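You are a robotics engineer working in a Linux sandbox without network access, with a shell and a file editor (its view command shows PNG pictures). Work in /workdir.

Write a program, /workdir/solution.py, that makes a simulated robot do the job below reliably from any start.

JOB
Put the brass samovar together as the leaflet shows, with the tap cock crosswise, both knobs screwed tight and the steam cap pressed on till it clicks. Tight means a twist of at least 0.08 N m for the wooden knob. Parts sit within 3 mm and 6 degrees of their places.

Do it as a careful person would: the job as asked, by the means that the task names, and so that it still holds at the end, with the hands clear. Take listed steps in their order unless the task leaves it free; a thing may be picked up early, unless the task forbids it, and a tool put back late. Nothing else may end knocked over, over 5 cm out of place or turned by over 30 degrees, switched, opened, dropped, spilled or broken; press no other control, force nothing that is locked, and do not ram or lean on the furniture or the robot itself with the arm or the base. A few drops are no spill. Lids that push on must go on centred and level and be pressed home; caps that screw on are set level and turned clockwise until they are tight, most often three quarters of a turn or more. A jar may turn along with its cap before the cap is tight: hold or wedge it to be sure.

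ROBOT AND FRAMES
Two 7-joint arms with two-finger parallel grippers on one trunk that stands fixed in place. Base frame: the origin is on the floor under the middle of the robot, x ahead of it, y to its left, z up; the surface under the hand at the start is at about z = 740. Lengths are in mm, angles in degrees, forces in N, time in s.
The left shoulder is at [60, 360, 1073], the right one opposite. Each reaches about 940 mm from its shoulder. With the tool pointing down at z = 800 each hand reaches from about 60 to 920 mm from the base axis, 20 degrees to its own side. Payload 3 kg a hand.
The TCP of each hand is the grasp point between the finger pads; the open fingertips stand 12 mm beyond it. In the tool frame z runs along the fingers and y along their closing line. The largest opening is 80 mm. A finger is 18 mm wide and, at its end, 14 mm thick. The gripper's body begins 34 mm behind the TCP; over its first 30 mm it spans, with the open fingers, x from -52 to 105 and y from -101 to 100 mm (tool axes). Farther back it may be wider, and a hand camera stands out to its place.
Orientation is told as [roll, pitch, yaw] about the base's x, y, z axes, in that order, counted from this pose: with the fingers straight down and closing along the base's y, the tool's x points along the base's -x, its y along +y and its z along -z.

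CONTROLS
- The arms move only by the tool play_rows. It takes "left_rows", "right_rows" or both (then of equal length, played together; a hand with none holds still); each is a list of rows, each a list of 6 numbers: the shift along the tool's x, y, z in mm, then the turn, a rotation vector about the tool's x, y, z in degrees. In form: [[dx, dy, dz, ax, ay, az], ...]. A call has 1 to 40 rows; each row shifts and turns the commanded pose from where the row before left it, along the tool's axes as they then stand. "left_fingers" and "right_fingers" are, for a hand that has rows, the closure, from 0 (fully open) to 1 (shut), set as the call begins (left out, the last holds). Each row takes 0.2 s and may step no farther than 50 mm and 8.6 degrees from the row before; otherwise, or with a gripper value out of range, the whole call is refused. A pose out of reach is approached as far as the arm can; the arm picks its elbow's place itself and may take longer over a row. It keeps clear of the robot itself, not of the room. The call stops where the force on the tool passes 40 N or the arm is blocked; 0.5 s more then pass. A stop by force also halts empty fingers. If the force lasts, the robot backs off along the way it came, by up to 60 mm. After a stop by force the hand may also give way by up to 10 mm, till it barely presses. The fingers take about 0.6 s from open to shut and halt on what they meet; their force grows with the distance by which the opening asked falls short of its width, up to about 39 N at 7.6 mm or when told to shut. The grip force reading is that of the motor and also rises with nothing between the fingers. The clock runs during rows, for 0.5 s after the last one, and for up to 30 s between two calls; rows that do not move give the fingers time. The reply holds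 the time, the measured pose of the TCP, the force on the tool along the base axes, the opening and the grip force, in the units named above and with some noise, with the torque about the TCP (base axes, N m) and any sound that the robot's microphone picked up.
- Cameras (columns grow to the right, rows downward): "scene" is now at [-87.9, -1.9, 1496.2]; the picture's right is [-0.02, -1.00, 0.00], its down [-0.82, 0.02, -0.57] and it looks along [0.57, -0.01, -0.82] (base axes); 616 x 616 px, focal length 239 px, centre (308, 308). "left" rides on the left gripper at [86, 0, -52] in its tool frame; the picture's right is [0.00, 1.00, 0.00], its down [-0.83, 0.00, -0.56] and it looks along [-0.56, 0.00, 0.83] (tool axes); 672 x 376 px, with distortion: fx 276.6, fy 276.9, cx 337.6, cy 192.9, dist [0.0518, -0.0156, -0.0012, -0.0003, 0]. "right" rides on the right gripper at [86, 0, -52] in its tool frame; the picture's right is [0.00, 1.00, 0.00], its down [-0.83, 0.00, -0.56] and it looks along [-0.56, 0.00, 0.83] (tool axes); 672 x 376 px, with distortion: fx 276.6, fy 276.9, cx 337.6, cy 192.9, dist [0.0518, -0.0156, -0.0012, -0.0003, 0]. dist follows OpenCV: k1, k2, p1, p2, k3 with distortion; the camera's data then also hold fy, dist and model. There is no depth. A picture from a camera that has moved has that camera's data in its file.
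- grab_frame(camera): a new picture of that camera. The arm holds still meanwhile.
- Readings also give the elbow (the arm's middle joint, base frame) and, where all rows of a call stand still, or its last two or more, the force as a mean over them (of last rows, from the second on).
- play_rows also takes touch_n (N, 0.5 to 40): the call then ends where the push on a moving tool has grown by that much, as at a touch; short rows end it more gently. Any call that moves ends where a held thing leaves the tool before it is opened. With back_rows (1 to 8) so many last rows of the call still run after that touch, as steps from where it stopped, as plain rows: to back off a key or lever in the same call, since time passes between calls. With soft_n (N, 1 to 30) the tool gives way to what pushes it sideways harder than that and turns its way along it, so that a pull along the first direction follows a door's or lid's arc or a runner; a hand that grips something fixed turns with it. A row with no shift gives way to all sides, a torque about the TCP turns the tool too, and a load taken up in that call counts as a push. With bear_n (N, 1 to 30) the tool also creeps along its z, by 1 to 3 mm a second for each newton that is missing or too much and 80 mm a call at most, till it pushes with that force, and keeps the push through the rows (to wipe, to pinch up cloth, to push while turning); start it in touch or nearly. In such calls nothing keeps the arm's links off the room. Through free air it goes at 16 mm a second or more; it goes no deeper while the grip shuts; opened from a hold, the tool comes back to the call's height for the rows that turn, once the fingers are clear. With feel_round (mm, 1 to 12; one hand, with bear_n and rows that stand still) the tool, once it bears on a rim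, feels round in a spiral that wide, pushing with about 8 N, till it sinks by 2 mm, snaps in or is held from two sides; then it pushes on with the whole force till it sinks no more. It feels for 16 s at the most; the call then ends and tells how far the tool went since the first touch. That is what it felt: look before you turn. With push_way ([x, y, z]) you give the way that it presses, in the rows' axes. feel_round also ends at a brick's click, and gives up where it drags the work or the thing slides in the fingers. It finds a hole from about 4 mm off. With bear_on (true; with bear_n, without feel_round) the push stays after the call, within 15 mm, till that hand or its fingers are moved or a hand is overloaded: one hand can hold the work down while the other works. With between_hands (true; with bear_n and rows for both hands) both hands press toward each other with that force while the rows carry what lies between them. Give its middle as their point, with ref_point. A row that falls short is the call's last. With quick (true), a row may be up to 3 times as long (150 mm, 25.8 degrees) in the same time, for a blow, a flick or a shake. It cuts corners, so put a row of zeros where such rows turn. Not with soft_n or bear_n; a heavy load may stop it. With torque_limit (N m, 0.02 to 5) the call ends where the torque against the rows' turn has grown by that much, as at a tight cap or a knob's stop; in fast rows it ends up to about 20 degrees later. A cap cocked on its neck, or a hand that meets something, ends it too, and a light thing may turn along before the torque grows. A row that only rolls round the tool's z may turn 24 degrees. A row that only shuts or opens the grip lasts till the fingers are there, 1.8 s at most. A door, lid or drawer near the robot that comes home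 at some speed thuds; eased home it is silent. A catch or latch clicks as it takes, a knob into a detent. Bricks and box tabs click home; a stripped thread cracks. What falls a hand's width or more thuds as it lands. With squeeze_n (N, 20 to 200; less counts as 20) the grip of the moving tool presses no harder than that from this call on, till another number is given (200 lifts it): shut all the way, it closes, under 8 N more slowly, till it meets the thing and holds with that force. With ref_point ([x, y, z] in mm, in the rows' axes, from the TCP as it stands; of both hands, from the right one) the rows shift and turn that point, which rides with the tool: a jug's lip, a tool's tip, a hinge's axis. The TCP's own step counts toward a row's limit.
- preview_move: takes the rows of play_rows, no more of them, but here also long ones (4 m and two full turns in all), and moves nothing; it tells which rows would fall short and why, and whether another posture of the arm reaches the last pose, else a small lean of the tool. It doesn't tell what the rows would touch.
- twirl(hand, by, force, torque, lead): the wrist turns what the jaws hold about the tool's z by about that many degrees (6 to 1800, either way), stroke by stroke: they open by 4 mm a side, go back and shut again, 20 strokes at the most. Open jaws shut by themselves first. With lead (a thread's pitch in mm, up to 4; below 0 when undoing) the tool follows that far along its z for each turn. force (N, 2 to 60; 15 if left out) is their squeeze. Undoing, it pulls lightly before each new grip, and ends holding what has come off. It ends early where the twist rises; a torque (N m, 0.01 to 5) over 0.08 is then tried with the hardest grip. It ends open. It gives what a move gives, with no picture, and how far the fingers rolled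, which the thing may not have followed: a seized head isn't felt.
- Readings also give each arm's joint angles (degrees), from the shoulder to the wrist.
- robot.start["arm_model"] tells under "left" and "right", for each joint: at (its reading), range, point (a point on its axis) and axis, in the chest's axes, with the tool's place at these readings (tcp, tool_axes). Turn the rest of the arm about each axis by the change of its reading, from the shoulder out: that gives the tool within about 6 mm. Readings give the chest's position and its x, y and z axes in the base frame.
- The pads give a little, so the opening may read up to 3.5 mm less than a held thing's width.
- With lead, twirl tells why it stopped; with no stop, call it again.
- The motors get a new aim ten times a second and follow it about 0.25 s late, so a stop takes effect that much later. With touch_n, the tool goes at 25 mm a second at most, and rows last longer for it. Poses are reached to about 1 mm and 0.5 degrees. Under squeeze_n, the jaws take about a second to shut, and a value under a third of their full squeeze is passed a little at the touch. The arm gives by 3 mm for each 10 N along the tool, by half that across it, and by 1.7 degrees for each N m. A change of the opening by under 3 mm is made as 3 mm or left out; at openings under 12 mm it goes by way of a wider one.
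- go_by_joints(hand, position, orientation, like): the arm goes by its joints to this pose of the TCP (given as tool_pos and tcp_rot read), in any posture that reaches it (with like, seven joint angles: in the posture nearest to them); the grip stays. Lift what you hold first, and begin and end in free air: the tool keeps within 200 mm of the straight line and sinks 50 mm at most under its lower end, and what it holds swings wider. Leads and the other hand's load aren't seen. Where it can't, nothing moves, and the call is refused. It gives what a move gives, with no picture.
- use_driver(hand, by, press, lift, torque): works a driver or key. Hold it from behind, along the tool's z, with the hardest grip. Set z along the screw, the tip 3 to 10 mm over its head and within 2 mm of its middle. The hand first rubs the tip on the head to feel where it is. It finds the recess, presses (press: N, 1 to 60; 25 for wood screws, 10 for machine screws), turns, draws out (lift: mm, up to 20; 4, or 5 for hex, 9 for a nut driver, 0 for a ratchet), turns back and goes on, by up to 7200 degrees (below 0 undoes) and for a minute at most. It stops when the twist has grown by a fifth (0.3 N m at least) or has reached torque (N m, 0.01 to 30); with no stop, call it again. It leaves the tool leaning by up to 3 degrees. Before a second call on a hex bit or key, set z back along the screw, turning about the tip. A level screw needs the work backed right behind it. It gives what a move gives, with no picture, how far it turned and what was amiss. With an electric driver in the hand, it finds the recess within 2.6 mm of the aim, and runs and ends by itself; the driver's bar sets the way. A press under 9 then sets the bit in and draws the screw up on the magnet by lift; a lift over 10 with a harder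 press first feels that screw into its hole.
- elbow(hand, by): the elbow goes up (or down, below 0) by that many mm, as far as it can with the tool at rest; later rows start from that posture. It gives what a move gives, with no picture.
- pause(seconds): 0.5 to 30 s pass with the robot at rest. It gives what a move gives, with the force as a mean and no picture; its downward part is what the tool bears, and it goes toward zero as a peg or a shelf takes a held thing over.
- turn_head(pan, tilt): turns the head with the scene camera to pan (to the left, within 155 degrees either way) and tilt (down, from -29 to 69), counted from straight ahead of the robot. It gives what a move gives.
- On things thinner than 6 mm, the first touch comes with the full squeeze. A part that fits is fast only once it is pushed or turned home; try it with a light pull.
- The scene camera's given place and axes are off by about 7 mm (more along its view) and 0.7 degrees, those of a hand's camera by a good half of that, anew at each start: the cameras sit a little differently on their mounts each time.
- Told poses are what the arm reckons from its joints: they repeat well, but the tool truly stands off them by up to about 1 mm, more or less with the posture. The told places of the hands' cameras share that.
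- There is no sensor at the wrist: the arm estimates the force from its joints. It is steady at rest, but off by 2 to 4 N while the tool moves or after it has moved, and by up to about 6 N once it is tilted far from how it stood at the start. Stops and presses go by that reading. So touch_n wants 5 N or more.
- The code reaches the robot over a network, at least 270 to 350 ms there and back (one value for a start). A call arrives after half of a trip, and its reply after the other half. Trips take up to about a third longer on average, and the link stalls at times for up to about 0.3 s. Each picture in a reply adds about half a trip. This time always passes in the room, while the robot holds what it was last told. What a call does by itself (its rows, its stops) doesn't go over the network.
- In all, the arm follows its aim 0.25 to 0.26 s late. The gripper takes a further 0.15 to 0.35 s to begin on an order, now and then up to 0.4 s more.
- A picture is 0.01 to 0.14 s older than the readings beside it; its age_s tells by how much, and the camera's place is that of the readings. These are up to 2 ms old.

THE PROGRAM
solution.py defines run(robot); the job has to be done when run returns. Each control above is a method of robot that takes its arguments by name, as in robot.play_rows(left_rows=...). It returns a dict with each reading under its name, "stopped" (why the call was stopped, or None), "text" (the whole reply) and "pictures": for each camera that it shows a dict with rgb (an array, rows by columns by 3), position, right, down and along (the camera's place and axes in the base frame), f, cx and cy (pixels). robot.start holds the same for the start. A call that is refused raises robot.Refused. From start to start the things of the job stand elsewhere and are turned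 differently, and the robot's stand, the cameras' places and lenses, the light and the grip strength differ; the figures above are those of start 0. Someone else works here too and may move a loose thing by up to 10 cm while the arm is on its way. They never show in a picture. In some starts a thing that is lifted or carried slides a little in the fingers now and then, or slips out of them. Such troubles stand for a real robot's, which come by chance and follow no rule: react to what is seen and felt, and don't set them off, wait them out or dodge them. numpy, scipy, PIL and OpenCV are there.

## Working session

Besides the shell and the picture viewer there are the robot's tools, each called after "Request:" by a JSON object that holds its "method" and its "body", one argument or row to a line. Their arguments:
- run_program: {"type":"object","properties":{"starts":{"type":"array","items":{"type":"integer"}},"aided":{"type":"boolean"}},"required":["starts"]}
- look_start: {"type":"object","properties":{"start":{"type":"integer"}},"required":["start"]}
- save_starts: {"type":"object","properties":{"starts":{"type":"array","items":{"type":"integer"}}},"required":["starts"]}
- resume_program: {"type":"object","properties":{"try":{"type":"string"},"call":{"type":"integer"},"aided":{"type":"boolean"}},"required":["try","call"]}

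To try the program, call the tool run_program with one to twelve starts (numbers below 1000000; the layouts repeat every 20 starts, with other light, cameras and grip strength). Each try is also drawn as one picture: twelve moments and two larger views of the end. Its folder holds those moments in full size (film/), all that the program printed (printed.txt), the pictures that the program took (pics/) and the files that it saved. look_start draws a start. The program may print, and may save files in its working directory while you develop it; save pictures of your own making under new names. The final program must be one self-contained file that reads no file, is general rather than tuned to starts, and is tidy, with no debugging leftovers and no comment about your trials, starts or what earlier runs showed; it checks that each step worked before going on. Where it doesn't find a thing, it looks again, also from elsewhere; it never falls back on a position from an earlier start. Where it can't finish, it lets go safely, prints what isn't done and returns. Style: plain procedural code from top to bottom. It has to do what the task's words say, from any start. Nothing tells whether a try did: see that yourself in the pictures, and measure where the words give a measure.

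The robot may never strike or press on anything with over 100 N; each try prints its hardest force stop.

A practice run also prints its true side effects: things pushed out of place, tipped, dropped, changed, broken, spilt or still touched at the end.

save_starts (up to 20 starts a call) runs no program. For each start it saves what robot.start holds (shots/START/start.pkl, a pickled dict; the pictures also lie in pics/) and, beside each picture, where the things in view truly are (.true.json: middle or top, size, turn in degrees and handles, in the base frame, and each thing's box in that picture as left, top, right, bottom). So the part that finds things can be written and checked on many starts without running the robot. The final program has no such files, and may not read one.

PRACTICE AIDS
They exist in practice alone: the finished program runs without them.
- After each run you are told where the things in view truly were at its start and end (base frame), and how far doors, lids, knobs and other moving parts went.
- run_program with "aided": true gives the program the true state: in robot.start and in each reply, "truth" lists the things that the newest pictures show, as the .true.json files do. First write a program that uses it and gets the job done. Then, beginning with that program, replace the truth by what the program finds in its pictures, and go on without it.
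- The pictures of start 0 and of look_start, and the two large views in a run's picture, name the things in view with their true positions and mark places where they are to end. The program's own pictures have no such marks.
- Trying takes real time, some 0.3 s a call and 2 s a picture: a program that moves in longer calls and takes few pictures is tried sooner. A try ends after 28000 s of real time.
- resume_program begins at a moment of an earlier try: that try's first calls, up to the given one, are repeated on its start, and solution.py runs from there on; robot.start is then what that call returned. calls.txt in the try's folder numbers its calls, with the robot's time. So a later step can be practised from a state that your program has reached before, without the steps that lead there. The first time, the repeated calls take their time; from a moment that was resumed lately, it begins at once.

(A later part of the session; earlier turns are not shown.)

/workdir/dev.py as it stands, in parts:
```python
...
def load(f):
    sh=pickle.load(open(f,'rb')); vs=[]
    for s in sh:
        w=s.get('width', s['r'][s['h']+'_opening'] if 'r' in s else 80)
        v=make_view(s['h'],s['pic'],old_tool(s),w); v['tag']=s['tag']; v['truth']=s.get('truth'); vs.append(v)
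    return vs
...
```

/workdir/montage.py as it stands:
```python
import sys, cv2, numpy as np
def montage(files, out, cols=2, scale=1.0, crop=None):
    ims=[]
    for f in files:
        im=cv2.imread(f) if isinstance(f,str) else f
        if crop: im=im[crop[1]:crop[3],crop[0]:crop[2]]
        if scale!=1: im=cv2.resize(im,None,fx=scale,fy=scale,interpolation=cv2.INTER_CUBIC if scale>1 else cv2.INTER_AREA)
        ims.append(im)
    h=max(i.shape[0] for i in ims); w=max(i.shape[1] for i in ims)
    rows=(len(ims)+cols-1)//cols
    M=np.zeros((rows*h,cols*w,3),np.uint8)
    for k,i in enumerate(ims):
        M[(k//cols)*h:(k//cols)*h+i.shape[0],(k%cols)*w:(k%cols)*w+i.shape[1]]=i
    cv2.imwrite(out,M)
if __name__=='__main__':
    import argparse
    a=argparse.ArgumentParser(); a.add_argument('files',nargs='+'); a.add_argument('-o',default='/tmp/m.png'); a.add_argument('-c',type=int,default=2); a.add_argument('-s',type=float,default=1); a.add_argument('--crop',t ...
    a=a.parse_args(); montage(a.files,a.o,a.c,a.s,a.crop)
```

Request:
{"method": "run_program", "body": {
  "starts": [24,100,105,107],
  "aided": true
}}

```text
start 24: the program ran to its end; ended at 1250 s after 501 calls; force stops 0; side effects: csam knob1 on the floor; picture: runs/015_start24/film.png
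truly, at the start (base frame, mm): samovar foot middle [555.0, 36.0, 771.0], turned 170.0 degrees; fire grate middle [495.0, 243.0, 753.0], turned 90.0 degrees; samovar boiler middle [701.0, 287.0, 824.0], turned -86.0 degrees; tap cock middle [515.0, 153.0, 769.0], turned 86.0 degrees; samovar lid middle [680.0, -321.0, 754.0], turned -86.0 degrees; samovar crown middle [634.0, -168.0, 760.0], turned -55.0 degrees; small teapot middle [496.0, -454.0, 776.0], turned -152.0 degrees; small teapot lid middle [717.0, -495.0, 755.0], turned 155.0 degrees; wooden knob middle [698.0, -11.0, 751.0], turned -160.0 degrees; wooden knob middle [681.0, -55.0, 751.0], turned 0.0 degrees; steam cap middle [458.0, 142.0, 748.0], turned 179.0 degrees; leaflet middle [940.0, -293.0, 873.0], turned -103.0 degrees
truly, at the end (base frame, mm): samovar foot middle [640.0, 0.0, 771.0], turned 169.0 degrees; samovar boiler middle [601.0, 0.0, 878.0], turned -89.0 degrees; tap cock middle [519.0, -1.0, 855.0], turned 90.0 degrees; samovar lid middle [640.0, 1.0, 927.0], turned -89.0 degrees; samovar crown middle [481.0, -279.0, 760.0], turned -55.0 degrees; small teapot middle [496.0, -454.0, 776.0], turned -152.0 degrees; small teapot lid middle [717.0, -495.0, 755.0], turned 155.0 degrees; wooden knob middle [641.0, -57.0, 942.0], turned 53.0 degrees; steam cap middle [458.0, 142.0, 748.0], turned 179.0 degrees
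the right hand was stopped on its way (stopped in row 10 (right hand): the held thing left the tool; the commanded pose is now the measured one)
the knob 2 is not where it was
the knob 2 is not where it was
the knob 2 is not where it was
END 5 1250.0 real 1336

start 100: the program ran to its end; ended at 478 s after 223 calls; force stops 0; side effects: none; picture: runs/015_start100/film.png
truly, at the start (base frame, mm): samovar foot middle [729.0, 130.0, 771.0], turned -100.0 degrees; fire grate middle [490.0, 236.0, 753.0], turned 172.0 degrees; samovar boiler middle [723.0, 478.0, 824.0], turned -147.0 degrees; tap cock middle [450.0, 130.0, 769.0], turned -25.0 degrees; samovar lid middle [683.0, -153.0, 754.0], turned -3.0 degrees; samovar crown middle [539.0, 109.0, 760.0], turned 60.0 degrees; small teapot middle [555.0, -382.0, 776.0], turned 58.0 degrees; small teapot lid middle [685.0, -399.0, 755.0], turned -121.0 degrees; wooden knob middle [619.0, 240.0, 751.0], turned 30.0 degrees; wooden knob middle [748.0, 16.0, 751.0], turned 44.0 degrees; steam cap middle [407.0, 392.0, 748.0], turned 132.0 degrees; leaflet middle [961.0, -198.0, 873.0], turned -86.0 degrees
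truly, at the end (base frame, mm): samovar foot middle [579.0, 2.0, 771.0], turned -134.0 degrees; samovar boiler middle [541.0, 0.0, 878.0], turned -89.0 degrees; tap cock middle [450.0, 130.0, 769.0], turned -25.0 degrees; samovar lid middle [683.0, -153.0, 754.0], turned -3.0 degrees; samovar crown middle [540.0, 340.0, 760.0], turned 60.0 degrees; small teapot middle [555.0, -382.0, 776.0], turned 58.0 degrees; small teapot lid middle [685.0, -399.0, 755.0], turned -121.0 degrees; wooden knob middle [619.0, 240.0, 751.0], turned 30.0 degrees; wooden knob middle [677.0, 280.0, 751.0], turned 143.0 degrees; steam cap middle [407.0, 392.0, 748.0], turned 132.0 degrees
the cock cannot be taken where it is
the cock cannot be taken where it is
the cock cannot be taken where it is
the cock cannot be taken where it is
END 2 478.1 real 506

start 105: the program ran to its end; ended at 1863 s after 755 calls; force stops 0; side effects: none; picture: runs/015_start105/film.png
truly, at the start (base frame, mm): samovar foot middle [591.0, -18.0, 771.0], turned -70.0 degrees; fire grate middle [414.0, 101.0, 753.0], turned -60.0 degrees; samovar boiler middle [677.0, 256.0, 824.0], turned -170.0 degrees; tap cock middle [375.0, 176.0, 769.0], turned -138.0 degrees; samovar lid middle [534.0, -245.0, 754.0], turned -90.0 degrees; samovar crown middle [423.0, -443.0, 760.0], turned 152.0 degrees; small teapot middle [366.0, -246.0, 776.0], turned -87.0 degrees; small teapot lid middle [586.0, -473.0, 755.0], turned -121.0 degrees; wooden knob middle [458.0, -9.0, 751.0], turned -149.0 degrees; wooden knob middle [323.0, 67.0, 751.0], turned 23.0 degrees; steam cap middle [328.0, -1.0, 748.0], turned 125.0 degrees; leaflet middle [819.0, -259.0, 873.0], turned -86.0 degrees
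truly, at the end (base frame, mm): samovar foot middle [591.0, -18.0, 771.0], turned -70.0 degrees; samovar boiler middle [631.0, -18.0, 878.0], turned 91.0 degrees; tap cock middle [469.0, -20.0, 769.0], turned 91.0 degrees; samovar lid middle [592.0, -18.0, 927.0], turned -92.0 degrees; samovar crown middle [592.0, -19.0, 962.0], turned 152.0 degrees; small teapot middle [594.0, -16.0, 1008.0], turned -106.0 degrees; small teapot lid middle [579.0, -460.0, 755.0], turned -118.0 degrees; wooden knob middle [594.0, 40.0, 942.0], turned 53.0 degrees; wooden knob middle [591.0, -76.0, 942.0], turned 79.0 degrees
the left hand does not get to its goal
the teapot lid does not go into its place
the teapot lid does not go into its place
the teapot lid does not go into its place
END 9 1862.9 real 2399

start 107: the program ran to its end; ended at 1183 s after 468 calls; force stops 0; side effects: none; picture: runs/015_start107/film.png
truly, at the start (base frame, mm): samovar foot middle [621.0, 104.0, 771.0], turned -80.0 degrees; fire grate middle [330.0, 418.0, 753.0], turned -108.0 degrees; samovar boiler middle [510.0, 331.0, 824.0], turned -92.0 degrees; tap cock middle [501.0, 564.0, 769.0], turned -171.0 degrees; samovar lid middle [656.0, -276.0, 754.0], turned 1.0 degrees; samovar crown middle [411.0, -62.0, 760.0], turned -10.0 degrees; small teapot middle [444.0, -395.0, 776.0], turned -120.0 degrees; small teapot lid middle [418.0, -197.0, 755.0], turned 66.0 degrees; wooden knob middle [533.0, -14.0, 751.0], turned 108.0 degrees; wooden knob middle [585.0, -42.0, 751.0], turned 45.0 degrees; steam cap middle [410.0, 84.0, 748.0], turned -176.0 degrees; leaflet middle [860.0, -170.0, 873.0], turned -92.0 degrees
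truly, at the end (base frame, mm): samovar foot middle [640.0, 0.0, 771.0], turned -79.0 degrees; samovar boiler middle [601.0, -1.0, 878.0], turned -89.0 degrees; tap cock middle [518.0, -3.0, 855.0], turned -89.0 degrees; samovar lid middle [640.0, 0.0, 927.0], turned -88.0 degrees; samovar crown middle [411.0, -62.0, 760.0], turned -10.0 degrees; small teapot middle [444.0, -395.0, 776.0], turned -120.0 degrees; small teapot lid middle [418.0, -197.0, 755.0], turned 66.0 degrees; wooden knob middle [457.0, 225.0, 757.0], turned -37.0 degrees; wooden knob middle [642.0, -58.0, 942.0], turned -78.0 degrees; steam cap middle [410.0, 84.0, 748.0], turned -176.0 degrees
the right hand was stopped on its way (stopped in row 4 (right hand): the held thing left the tool; the commanded pose is now the measured one)
the foot did not come up with the left hand
the knob 2 does not go into its place
the knob 2 is not where it was
END 5 1182.6 real 1290
```

```bash
cd /workdir
L=runs/015_start105/log.txt; grep -v "  \. " $L | sed -n '/>locate left boiler/,/>pick/p' | cut -c1-150 | head -16; echo; grep -E ">fit |<lower|<inspect|TROUBLE|<find_seat" $L | cut -c1-130 | sed -n '1,60p' | awk '{$1="";$2="";printf "%s;",$0} END{print ""}' | sed 's/>fit/\n>fit/g' | cut -c1-420
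```

```text
   193 #80   >locate left boiler
   197 #82    snap 29 left
   203 #84    snap 30 left
   203 #84    search boiler (0.13 <682.5 234.1 740.0 y96.0 l0.0>)
   203 #84    >fit_on_table boiler <686.0 217.6 740.0 y99.8 l0.0> {..} (view view)
   203 #84     refine 2  boiler 0.63 <684.5 216.0 739.4 y100.1 l0.0> d[-1.5 -1.7 -0.6]
   203 #84     refine 2  boiler 0.63 <684.6 215.9 739.4 y-80.6 l0.0> d[-1.5 -1.7 -0.6]
   203 #84    <fit_on_table (<684.6 215.9 739.4 y-80.6 l0.0> 0.63)
   203 #84    >fit_on_table boiler <682.5 234.1 740.0 y96.0 l0.0> {..} (view view)
   203 #84     refine 2  boiler 0.22 <682.3 229.4 739.0 y98.8 l0.0> d[-0.3 -4.7 -1. ]
   203 #84     refine 2  boiler 0.20 <682.3 229.1 739.0 y-81.3 l0.0> d[-0.3 -5.  -1. ]
   203 #84    <fit_on_table (<682.3 229.4 739.0 y98.8 l0.0> 0.22)
   203 #84   >pick left boiler <0.0 0.0 153.0 y-90.0 l0.0> 47

  <lower 0.25;  
>fit grate;  <find_seat <591.5 -18.7 786.0 y0.0 l0.0>;  <lower 0.40;  <inspect (<0.0 0.0 1.1 y0.0 l0.0> {grate:0.00 foot:0.73});  
>fit boiler;  <find_seat <591.4 -18.7 794.0 y0.0 l0.0>;  <lower 0.20;  <inspect (<-0.5 -0.6 -0.3 y-178.5 l0.1> {boiler:0.51 foot:0.00});  
>fit cock;  <find_seat <468.0 -19.8 826.0 y-179.7 l0.0>;  <inspect (<0.2 -1.1 0.7 y179.6 l0.0> {cock:0.00 boiler:0.36});  
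>fit lid;  <find_seat <591.0 -18.6 913.0 y179.9 l0.0>;  <lower 0.10;  <inspect (<0.1 0.3 -0.2 y0.2 l0.4> {lid:0.75 boiler:0.71});  
>fit knob 1;  <find_seat <591.1 -77.0 924.0 y-179.8 l0.0>;  <lower 5.20;  <inspect (<0.1 -0.2 -0.2 y75.5 l0.1> {knob 1:0.72 lid:0.77});  
>fit knob 2;  <find_seat <593.2 39.4 924.0 y179.4 l0.0>;  <lower 5.30;  <inspect (<-0.9 -0.7 0.4 y71.8 l0.2> {knob 2:0.71 lid:0.66});  
>fit cap;  <find_seat <649.5 -18.8 924.0 y179.3 l0.0>;  <lower 4.40;  <inspect (<1.3 1.1 0.5 y1.7 l0.7> {cap:0.76 lid:0.61});  
>fit crown;  <find_seat <591.7 -18.0 936.0 y-180.0 l0.0>;  <lower 5.50;  <inspect (<0.2 -0.6 0.4 y179.3 l0.0> {crown:0.43 boiler:0.55});  
>fit teapot;  <find_seat <592.1 -17.6 965.0 y-180.0 l0.0>;  !TROUBLE the left hand does not get to its goal;  !TROUBLE the left hand does not get to its goal;  
>fit teapot;  <find_seat <592.0 -18.2 965.0 y-180.0 l0.0>;  <lower 6.60;  <inspect (<-0.2 -0.8 7.6 y-180.0 l0.2> {teapot:0.69 crown:0.00});  
>fit teapot lid;  <find_seat <591.2 -18.1 1031.0 y179.9 l0.0>;  <lower 7.80;  <lower 7.40;  <lower 7.70;  <lower 7.50;  <lower 7.50;  <lower 7.60;  <lower 7.70;  <lower 7.70;  <lower 7.50;  <lower 7.70;  <lower 7.70;  <lower 7.60;  <lower 7.80;  <lower 7.50;  <lower 7.30;  <lower 7.60;  <lower 7.50;  <lower 7.50;
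```

```bash
cd /workdir && L=runs/015_start105/log.txt; sed -n '/>screw_tight/,/>release/p' $L | head -40 | grep -v "play_" | cut -c1-330 | sed 's/{.by.: 360[^}]*}//' | head -12; echo; sed -n '/>fit cap/,/>fit crown/p' $L | grep -E -A14 ">hover|>press_on" | cut -c1-190 | head -44
```

```text
   464 #200   >screw_tight right knob 1
   484 #201      . twirl r 0  <591.3 -76.8 959.6 y75.1 l0.4> F [0.3 0.3 1.1] o 31.7 j7 118.6 133 {'fingers rolled': 360.0, 'strokes': 3} 
   514 #203      . twirl r 0  <591.1 -77.3 959.2 y75.0 l0.2> F [-0.9 -0.9  0.3] o 31.7 j7 118.9 133 {'fingers rolled': 360.0, 'strokes': 3} 
   544 #204      . twirl r 0  <590.6 -77.1 958.7 y75.1 l0.3> F [-0.1 -0.5  0.2] o 31.7 j7 118.7 133 {'fingers rolled': 360.0, 'strokes': 3} 
   576 #207      . twirl r 0  <590.5 -76.4 958.0 y74.9 l0.2> F [-1.1  0.3  1.2] o 31.7 j7 118.9 133 {'fingers rolled': 360.0, 'strokes': 3} 
   608 #210      . twirl r 0  <591.2 -77.4 957.4 y74.8 l0.4> F [-0.8 -0.1  1.3] o 31.7 j7 118.6 133 {'fingers rolled': 360.0, 'strokes': 3} 
   639 #213      . twirl r 0  <591.0 -76.0 957.1 y74.7 l0.2> F [-0.2 -0.4  0.5] o 31.7 j7 118.9 134 {'fingers rolled': 360.0, 'strokes': 3} 
   663 #216      . twirl r 0  <591.2 -77.3 956.9 y-115.8 l0.3> F [0.4 0.6 0.1] o 31.7 j7 -40.3 -36 {'stopped': 'the twist at the wrist rose to the torque asked for', 'fingers rolled': 2.0, 'strokes': 2} clock: 663.1
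left_tool_pos: [429.6, 520.1, 1079.9]
left_tcp_rot: [0.1, 0.1, 0.0]
left_wrist_force: [-0.4, 1.3, -0.4]
left_mean force: [-0.3, 1.27, -0.37]

  1046 #317   >hover left <649.5 -18.8 944.5 y179.3 l0.0> 10
  1049 #318      . play_ l 10  <649.7 -19.6 989.5 y179.6 l0.1> F [1.7 1.6 1.1] o 14.8 j7 62.6 32  
  1050 #319      . elbow l 0 {'by': 115.8222819066907} <649.8 -19.3 989.9 y179.1 l0.1> F [1.2 1.4 1. ] o 14.8 j7 60.8 32 {'left hand out of reach, approached as far as the arm can': 'row 1'}
  1050 #320    snap 88 left
  1054 #321      . play_ l 9 {'touch_n': 7} <649.2 -19.4 959.6 y179.1 l0.1> F [0.6 1.  1.8] o 14.8 j7 61.6 32  
  1055 #322      . play_ l 2  <649.3 -19.3 959.7 y179.6 l0.2> F [0.8 0.  1.7] o 14.8 j7 62.1 32  
  1056 #323      . play_ l 2  <649.3 -18.2 959.8 y179.6 l0.1> F [ 0.3 -1.1  1.1] o 14.8 j7 62.0 32  
  1056 #323   >insert left <649.5 -18.8 944.5 y179.3 l0.0> 7 8
  1057 #324      . play_ l 2  <649.2 -18.2 959.8 y179.6 l0.1> F [ 0.2 -1.3  1.1] o 14.8 j7 62.0 32  
  1057 #324    >lower left <649.5 -18.8 944.5 y179.3 l0.0> 8
  1060 #325       . play_ l 12 {'touch_n': 8} <649.5 -19.4 948.9 y179.1 l0.1> F [-1.2 -0.3  1.7] o 14.8 j7 61.6 32 {'stopped': "stopped in row 10 (left hand): the force on the tool changed b
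  1060 #325    <lower 4.40
  1060 #325   >press_on left
  1062 #326      . play_ l 8 {'bear_n': 12} <650.3 -19.8 948.0 y179.2 l0.4> F [ 1.1  0.9 12.3] o 14.8 j7 61.7 32  
  1065 #327      . play_ l 8 {'bear_n': 20} <651.8 -19.5 946.6 y179.2 l0.7> F [ 2.1  1.  20.5] o 14.8 j7 61.7 32 {'heard': 'snap'} 
  1066 #328      . play_ l 3  <650.8 -19.0 946.7 y179.2 l0.5> F [ 0.6  0.1 10.3] o 14.8 j7 61.7 32  
  1068 #329      . play_ l 2  <650.4 -19.2 946.8 y179.2 l0.4> F [0.2 0.8 6.7] o 14.8 j7 61.7 32  
  1069 #330      . play_ l 2  <650.6 -19.3 946.8 y179.2 l0.3> F [-0.5  1.3  5.5] o 14.8 j7 61.6 32  
  1069 #330   >release left
  1071 #331      . play_ l 2 {'left_fingers': 0.6525} <650.4 -19.4 946.8 y179.2 l0.3> F [0.5 0.6 1.4] o 27.7 j7 61.6 32  
  1072 #332      . play_ l 4  <649.9 -19.3 989.6 y179.2 l0.1> F [0.8 0.4 0.1] o 27.7 j7 61.1 32  
  1072 #332   <release (cap <650.6 -19.4 926.3 y179.2 l0.3>)
  1072 #332   >inspect left cap
  1075 #333      . play_ l 10 {'left_fingers': 0.0} <650.0 -18.0 1017.1 y-122.6 l0.0> F [0.5 0.2 0.7] o 79.9 j7 119.1 90  
  1076 #334      . elbow l 0 {'by': 105.14128807743396} <650.0 -18.0 1016.7 y-122.7 l0.1> F [0.7 0.4 0.8] o 79.9 j7 119.0 90 {'left hand out of reach, approached as far as the arm can': 'row
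  1076 #335    snap 89 left
  1083 #336      . play_ l 24 {'left_fingers': 0.0} <649.6 -19.1 1016.9 y57.3 l0.2> F [1.  0.2 0.9] o 79.9 j7 -58.7 -90  
```

```bash
cd /workdir && for s in 24 100 105 107; do echo $s $(grep -c "\. elbow" runs/015_start$s/log.txt) $(grep "\. elbow" runs/015_start$s/log.txt | grep -c "out of reach"); done; grep -B1 "\. elbow" runs/015_start105/log.txt | grep -v "^--" | sed -E 's/F \[[^]]*\]//; s/\{.left_fingers[^}]*\}//; s/\{.right_fingers[^}]*\}//; s/([0-9]+\.[0-9])[0-9]+/\1/g; s/ +/ /g' | cut -c1-120 | head -14; grep "\. elbow" runs/015_start105/log.txt | sed -n '5,$p' | awk '{print $1,$5,$8}' | cut -c1-12 | tr '\n' ';'; echo; grep -B8 "TROUBLE the left hand does not" runs/015_start105/log.txt | head -9 | cut -c1-200; python3 - <<'EOF'
import pickle
from dev import *
sh=pickle.load(open('runs/012_start100/shots.pkl','rb'))
EOF
grep -m3 "left survey\|left samo" runs/012_start100/printed.txt | cut -c1-200
```

```text
24 5 0
100 2 0
105 20 10
107 8 0
 59 #26 . play_ l 18 <429.2 520.1 1080.7 y179.8 l0.1> o 79.9 j7 9.1 -24 
 61 #27 . elbow l 0 {'by': 75.5} <429.8 519.4 1081.2 y179.8 l0.1> o 79.9 j7 -16.5 -24 
 84 #34 . play_ r 17 <430.2 -519.8 1079.9 y-179.9 l0.2> o 79.9 j7 7.7 -23 
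 86 #35 . elbow r 0 {'by': 66.5} <430.4 -519.4 1080.0 y-179.9 l0.1> o 79.9 j7 -13.9 -23 
 245 #102 . play_ l 20 <428.7 519.4 1079.0 y-180.0 l0.2> o 79.9 j7 3.8 -23 
 247 #103 . elbow l 0 {'by': 49.5} <429.0 519.9 1078.9 y179.9 l0.3> o 79.9 j7 -14.3 -24 
 408 #175 . play_ l 25 <660.7 200.6 989.0 y90.2 l45.1> o 12.6 j7 -87.0 -118 
 410 #176 . elbow l 0 {'by': 70.4} <660.3 199.9 989.8 y90.3 l45.1> o 12.6 j7 -112.6 -118 
 448 #192 . play_ r 24 <590.9 -76.6 1020.0 y118.4 l0.1> o 19.4 j7 61.1 90 
 450 #193 . elbow r 0 {'by': 68.0} <591.2 -77.4 1019.9 y118.0 l0.1> o 19.4 j7 81.6 90 
 680 #223 . play_ r 17 <430.0 -520.4 1079.4 y179.9 l0.2> o 79.6 j7 1.1 -23 
 682 #224 . elbow r 0 {'by': 38.2} <430.3 -519.8 1080.1 y179.8 l0.1> o 79.6 j7 -13.3 -23 
 699 #229 . play_ l 22 <534.1 415.9 807.7 y118.6 l0.1> o 25.9 j7 -28.5 -68 
 701 #230 . elbow l 0 {'by': 46.6} <534.7 415.8 808.3 y118.6 l0.0> o 25.9 j7 -55.3 -68 
450 r 68.073;682 r 38.291;701 l 46.692;718 l 60.129;1038 l 123.1;1046 l 97.25;1050 l 115.8;1076 l 105.1;1084 l 143.0;1087 l 197.4;1180 l 47.06;1188 l 114.9;1191 l 69.30;1198 l 151.3;1218 l 45.59;1231 l 40.59;
  1188 #379    refine 2  crown 0.37 <592.1 -17.6 937.4 y0.0 l0.0> d[0.4 0.4 1.4]
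  1188 #379   <find_seat <592.1 -17.6 965.0 y-180.0 l0.0>
  1188 #379   >locate left teapot
  1190 #380      . play_ l 13 {'left_fingers': 0.0} <553.6 -74.4 1045.6 y48.8 l0.2> F [-0.5  0.7 -0.6] o 79.9 j7 -56.8 -90 {'left hand out of reach, approached as far as the arm can': 'row 2 (row 2: j
  1191 #381      . elbow l 0 {'by': 69.30674976194246} <553.6 -74.2 1045.7 y48.8 l0.2> F [0.8 0.5 1.3] o 79.9 j7 -58.3 -90 {'left hand out of reach, approached as far as the arm can': 'row 1'} 
  1192 #382      . play_ l 32  <551.2 -76.0 1043.2 y48.8 l0.3> F [1.3 1.8 1.6] o 79.9 j7 -57.9 -90 {'left hand out of reach, approached as far as the arm can': 'row 1 (row 1: joint 1 at its end (1 is 
  1193 #383      . play_ l 31  <550.5 -76.6 1041.4 y48.8 l0.5> F [1.9 0.3 0.6] o 79.9 j7 -57.5 -90 {'left hand out of reach, approached as far as the arm can': 'row 1 (row 1: joint 1 at its end (1 is 
  1194 #384      . play_ l 31  <548.1 -78.5 1039.8 y48.3 l0.4> F [0.1 2.1 0.8] o 79.9 j7 -57.7 -90 {'left hand out of reach, approached as far as the arm can': 'row 1 (row 1: joint 1 at its end (1 is 
  1194 #384    !TROUBLE the left hand does not get to its goal
left survey [ 429.8  130.  1075.2] pred 71 28 [  61.  359. 1400.] is [12.6, -15.0, 16.2, 132.2, 9.4, 71.3, 24.4] [50.1, 339.1, 1399.1]
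left survey [ 640.2  129.7 1074.2] pred 80 20 [ 230.  296. 1344.] is [9.5, 19.5, 13.1, 90.7, -0.5, 79.5, 22.4] [236.0, 312.1, 1344.1]
left survey [ 640.6  420.2 1075.4] pred 78 -5 [ 206.  374. 1365.] is [-7.6, 12.0, 2.2, 100.5, -1.3, 77.5, -4.9] [204.9, 376.2, 1364.9]
```

```bash
cd /workdir && ls && wc -l src/*.py && cat build.py
```

```text
build.py
cal1.py
cal4.pkl
core.py
dev.py
e1.py
e2.py
e3.py
e4.py
e5.py
e6.py
e7.py
e8.py
e9.py
lib.py
lib2.py
montage.py
pics
prof.py
runs
shots
solution.py
src
start0
t.py
t1.py
t2.py
t3.py
t4.py
t5.py
t6.py
tail.py
view1.py
view2.py
vis.py
   89 src/a_base.py
  121 src/b_parts.py
  302 src/b_vision.py
  191 src/c_motion.py
  245 src/d_plan.py
  174 src/e_look.py
  280 src/f_task.py
 1402 total
import sys,glob
src=''.join(open(f).read() for f in sorted(glob.glob('/workdir/src/[a-f]_*.py')))
src=src.rstrip('\n')+'\n'
open('/workdir/core.py','w').write(src)
if len(sys.argv)>1:
    tail=''.join(open(f).read() for f in sys.argv[1:] if f!='final')
    open('/workdir/solution.py','w').write(src+('\n\n'+tail if tail else ''))
```

```bash
cd /workdir && cat src/a_base.py src/b_parts.py
```

```text
"""Put the brass samovar together with two arms and their hand cameras.

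Poses are 4 x 4 matrices in the base frame; lengths are in mm and angles in degrees.
"""
import cv2
import numpy as np
from scipy.ndimage import distance_transform_edt, map_coordinates
from scipy.optimize import least_squares
from scipy.spatial import ConvexHull
from scipy.spatial.transform import Rotation

HANDS = ('left', 'right')
SIDE = {'left': 1, 'right': -1}
OTHER = {'left': 'right', 'right': 'left'}
TABLE = 740.0

LINK = {}       # the robot and its newest readings
AIM = {}        # hand -> the pose that it was last sent to, while it is known
HELD = {}       # hand -> (part, the part's pose in the tool frame)
POSE = {}       # part -> the pose in which it rests, or rested last
FITTED = []     # the parts that are in their places on the samovar
ROOM = {}       # the table's top, what else stands on it, and the samovar's site
MOUNT = {}      # hand -> the correction of its camera's told pose


class Trouble(Exception):
    """A step did not work out."""


# ---------------------------------------------------------------- geometry

def shift(x=0.0, y=0.0, z=0.0):
    pose = np.eye(4)
    pose[:3, 3] = x, y, z
    return pose


def turn(x=0.0, y=0.0, z=0.0):
    """The pose that a rotation vector gives."""
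    pose = np.eye(4)
    pose[:3, :3] = cv2.Rodrigues(np.radians([x, y, z]))[0]
    return pose


def inverse(pose):
    return np.linalg.inv(pose)


def apply(pose, points):
    return np.asarray(points, float) @ pose[:3, :3].T + pose[:3, 3]


def rotation_of(pose):
    return Rotation.from_matrix(pose[:3, :3]).as_rotvec(degrees=True)


def length(vector):
    return np.linalg.norm(vector, axis=-1)


def wrap(angle):
    return (angle + 180) % 360 - 180


def bearing(vector):
    return np.degrees(np.arctan2(vector[1], vector[0]))


def lean_of(pose):
    """How far a pose's z axis leans from the vertical."""
    return np.degrees(np.arccos(min(1.0, abs(pose[2, 2]))))


def nudge(pose, change, pivot=None):
    """Shift a pose and turn it about a pivot (its own origin if none), both in base axes."""
    pivot = pose[:3, 3] if pivot is None else pivot
    return shift(*pivot + change[:3]) @ turn(*change[3:]) @ shift(*-pivot) @ pose


def raised(pose, height):
    return shift(z=height) @ pose


DOWN = turn(y=180)


def tool_at(point, yaw=0.0, tilt=0.0):
    return shift(*point) @ turn(z=yaw) @ turn(y=tilt) @ DOWN


# ---------------------------------------------------------------- the parts' shapes

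def block(xs, ys, zs):
    return np.array([(x, y, z) for x in xs for y in ys for z in zs], float)


def lathe(*profile, x=0.0, y=0.0):
    """Points on a turned surface, from (radius, height) pairs."""
    count = 48 if max(radius for radius, _ in profile) > 15 else 24
    angles = np.linspace(0, 2 * np.pi, count, endpoint=False)
    return np.array([(x + radius * np.cos(a), y + radius * np.sin(a), z)
                     for radius, z in profile for a in angles])


def disc(radius, z, x=0.0):
    return lathe((radius, z), (radius, z + 0.1), x=x)


def rod(start, end, radius):
    axis = np.subtract(end, start)
    ring = lathe((radius, 0))[::2, :2] @ np.linalg.svd([axis])[2][1:]
    return np.vstack([ring + start, ring + end])


def piece(colour, points, label=''):
    """A convex piece of one colour; a hole is a dark disc."""
    faces = np.unique(ConvexHull(points).equations.round(3), axis=0)
    return {'colour': colour, 'points': points, 'faces': faces, 'label': label}


# Every part stands on its origin. On the finished samovar all x axes point the way of the tap.
SHAPES = {
    'foot': [piece('brass', lathe((65.6, 0.5), (65.6, 7.5), (38, 27))),
             piece('brass', lathe((35.5, 24), (35.5, 61.5))),
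             piece('hole', disc(30.7, 60.8))],
    'grate': [piece('iron', lathe((29.6, 0.5), (29.6, 3.5))),
              piece('iron', lathe((6, 3), (7.5, 18), (7.5, 25.5)))],
    'boiler': [piece('brass', lathe((41, 0), (48, 8), (69.5, 42), (77.7, 72), (78.7, 92), (73, 125))),
               piece('copper', lathe((23.5, 126), (23.5, 168))),
               piece('hole', disc(19.8, 168), 'chimney'),
               piece('brass', rod((68, 0, 40), (114, 0, 40), 6.7)),
               piece('brass', lathe((11, 25), (11, 53.3), x=122.5), 'socket'),
               piece('hole', disc(6.5, 53.3, x=122.5), 'socket'),
               piece('brass', rod((134, 0, 40), (150, 0, 38), 5)),
               piece('brass', rod((151, 0, 37), (155, 0, 15), 4.5)),
               piece('wood', rod((-22, 108, 109), (22, 108, 109), 7.3)),
               piece('wood', rod((-22, -108, 109), (22, -108, 109), 7.3))],
    'cock': [piece('brass', lathe((5.6, 1), (5.9, 22))),
             piece('brass', lathe((9.3, 22.3), (9.3, 26))),
             piece('brass', np.array([(x, side * y, z) for x in (-2.8, 2.8) for side in (-1, 1)
                                      for y, z in ((5, 26), (16, 36), (19, 48), (10, 58))], float))],
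    'lid': [piece('brass', lathe((65, 0.5), (73.2, 6.5), (73.2, 10.3))),
            piece('brass', lathe((28, 10), (28, 29))),
            piece('steel', lathe((2.6, 11), (2.6, 21), y=58), 'stud 1'),
            piece('steel', lathe((2.6, 11), (2.6, 21), y=-58), 'stud 2'),
            piece('brass', lathe((4.3, 11), (4.3, 21), x=-56), 'vent'),
            piece('hole', disc(1.8, 21, x=-56), 'vent')],
    'knob': [piece('wood', lathe((6.7, 0.3), (6.9, 13))),
             piece('wood', lathe((6.7, 12), (10.1, 19), (9.8, 30.7), (6.7, 34.3)))],
    'cap': [piece('copper', lathe((7.8, 0.2), (7.8, 16.3), (2.3, 19.3))),
            piece('copper', lathe((2.2, 19), (2.2, 23)))],
    'crown': [piece('brass', lathe((28.7, 0.5), (29.5, 26), (29.5, 39.6))),
              piece('hole', disc(18.8, 29))],
    'teapot': [piece('china', lathe((24, 0.5), (24, 11))),
               piece('china', lathe((25, 10), (38, 21), (40.5, 34), (37, 47), (25, 60))),
               piece('china', lathe((24, 58), (24, 71.7))),
               piece('hole', disc(20.2, 71.7)),
               piece('china', rod((0, -36, 28), (0, -57, 37), 6)),
               piece('china', rod((0, -57, 38), (0, -63, 59), 5.6)),
               piece('china', rod((0, -62, 56), (0, -72, 66), 5.2)),
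               piece('china', rod((0, 34, 52), (0, 56, 56), 4.3)),
               piece('china', rod((0, 56, 56), (0, 65, 44), 4.3)),
               piece('china', rod((0, 65, 44), (0, 52, 29), 4.3))],
    'teapot lid': [piece('china', lathe((19.7, 0), (19.7, 6))),
                   piece('red', lathe((24.2, 6), (24.2, 8.5), (6, 15))),
                   piece('china', lathe((5, 15), (7.7, 20), (7.7, 28), (5, 30)))],
    'block': [piece('wood', block((-22, 22), (-22, 22), (0, 30)))],
}

# How a part rests on the table, and for finding it: colour, height and radius of its bulk, yaws.
LYING = {'knob': shift(z=10.5) @ turn(y=92) @ shift(z=-19),
         'cap': shift(z=8) @ turn(y=90) @ shift(z=-10)}
BULK = {'boiler': ('brass', 80, 70, range(0, 360, 8)),
        'lid': ('brass', 10, 68, [0]),
        'foot': ('brass', 12, 58, [0]),
        'teapot': ('china', 42, 34, range(0, 360, 10)),
        'block': ('wood', 25, 20, range(0, 90, 15)),
        'crown': ('brass', 25, 28, [0]),
        'grate': ('iron', 3, 28, [0]),
        'teapot lid': ('red', 9, 22, [0]),
        'cock': ('brass', 40, 9, range(0, 180, 15)),
        'knob': ('wood', 10, 9, range(0, 360, 20)),
        'cap': ('copper', 8, 7, range(0, 360, 20))}


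def kind(part):
    return part.rstrip(' 12')


def resting(part, x, y, yaw):
    return shift(x, y, TABLE) @ turn(z=yaw) @ LYING.get(kind(part), np.eye(4))



# For taking a part upright: the height of the TCP on it, and its width there.
GRIPS = {'foot': (50, 72), 'grate': (20, 14.6), 'boiler': (153, 47), 'cock': (46, 37), 'lid': (29, 55.6),
         'knob': (31, 19.2), 'cap': (20.5, 15), 'crown': (35, 58), 'teapot': (75, 47.6),
         'teapot lid': (26, 15)}

# In the leaflet's order: what a part goes on, its place there, how deep it goes in, what marks the spot.
SEATS = {'grate': ('foot', (0, 0, 46), 16, None),
         'boiler': ('foot', (0, 0, 54), 8, None),
         'cock': ('boiler', (122.5, 0, 32), 21, 'socket'),
         'lid': ('boiler', (0, 0, 119), 45, 'chimney'),
         'knob 1': ('lid', (0, 58, 11), 11, 'stud 1'),
         'knob 2': ('lid', (0, -58, 11), 11, 'stud 2'),
         'cap': ('lid', (-56, 0, 11), 10, 'vent'),
         'crown': ('boiler', (0, 0, 142), 26, 'chimney'),
         'teapot': ('crown', (0, 0, 29), 11, None),
         'teapot lid': ('teapot', (0, 0, 66), 6, None)}
```

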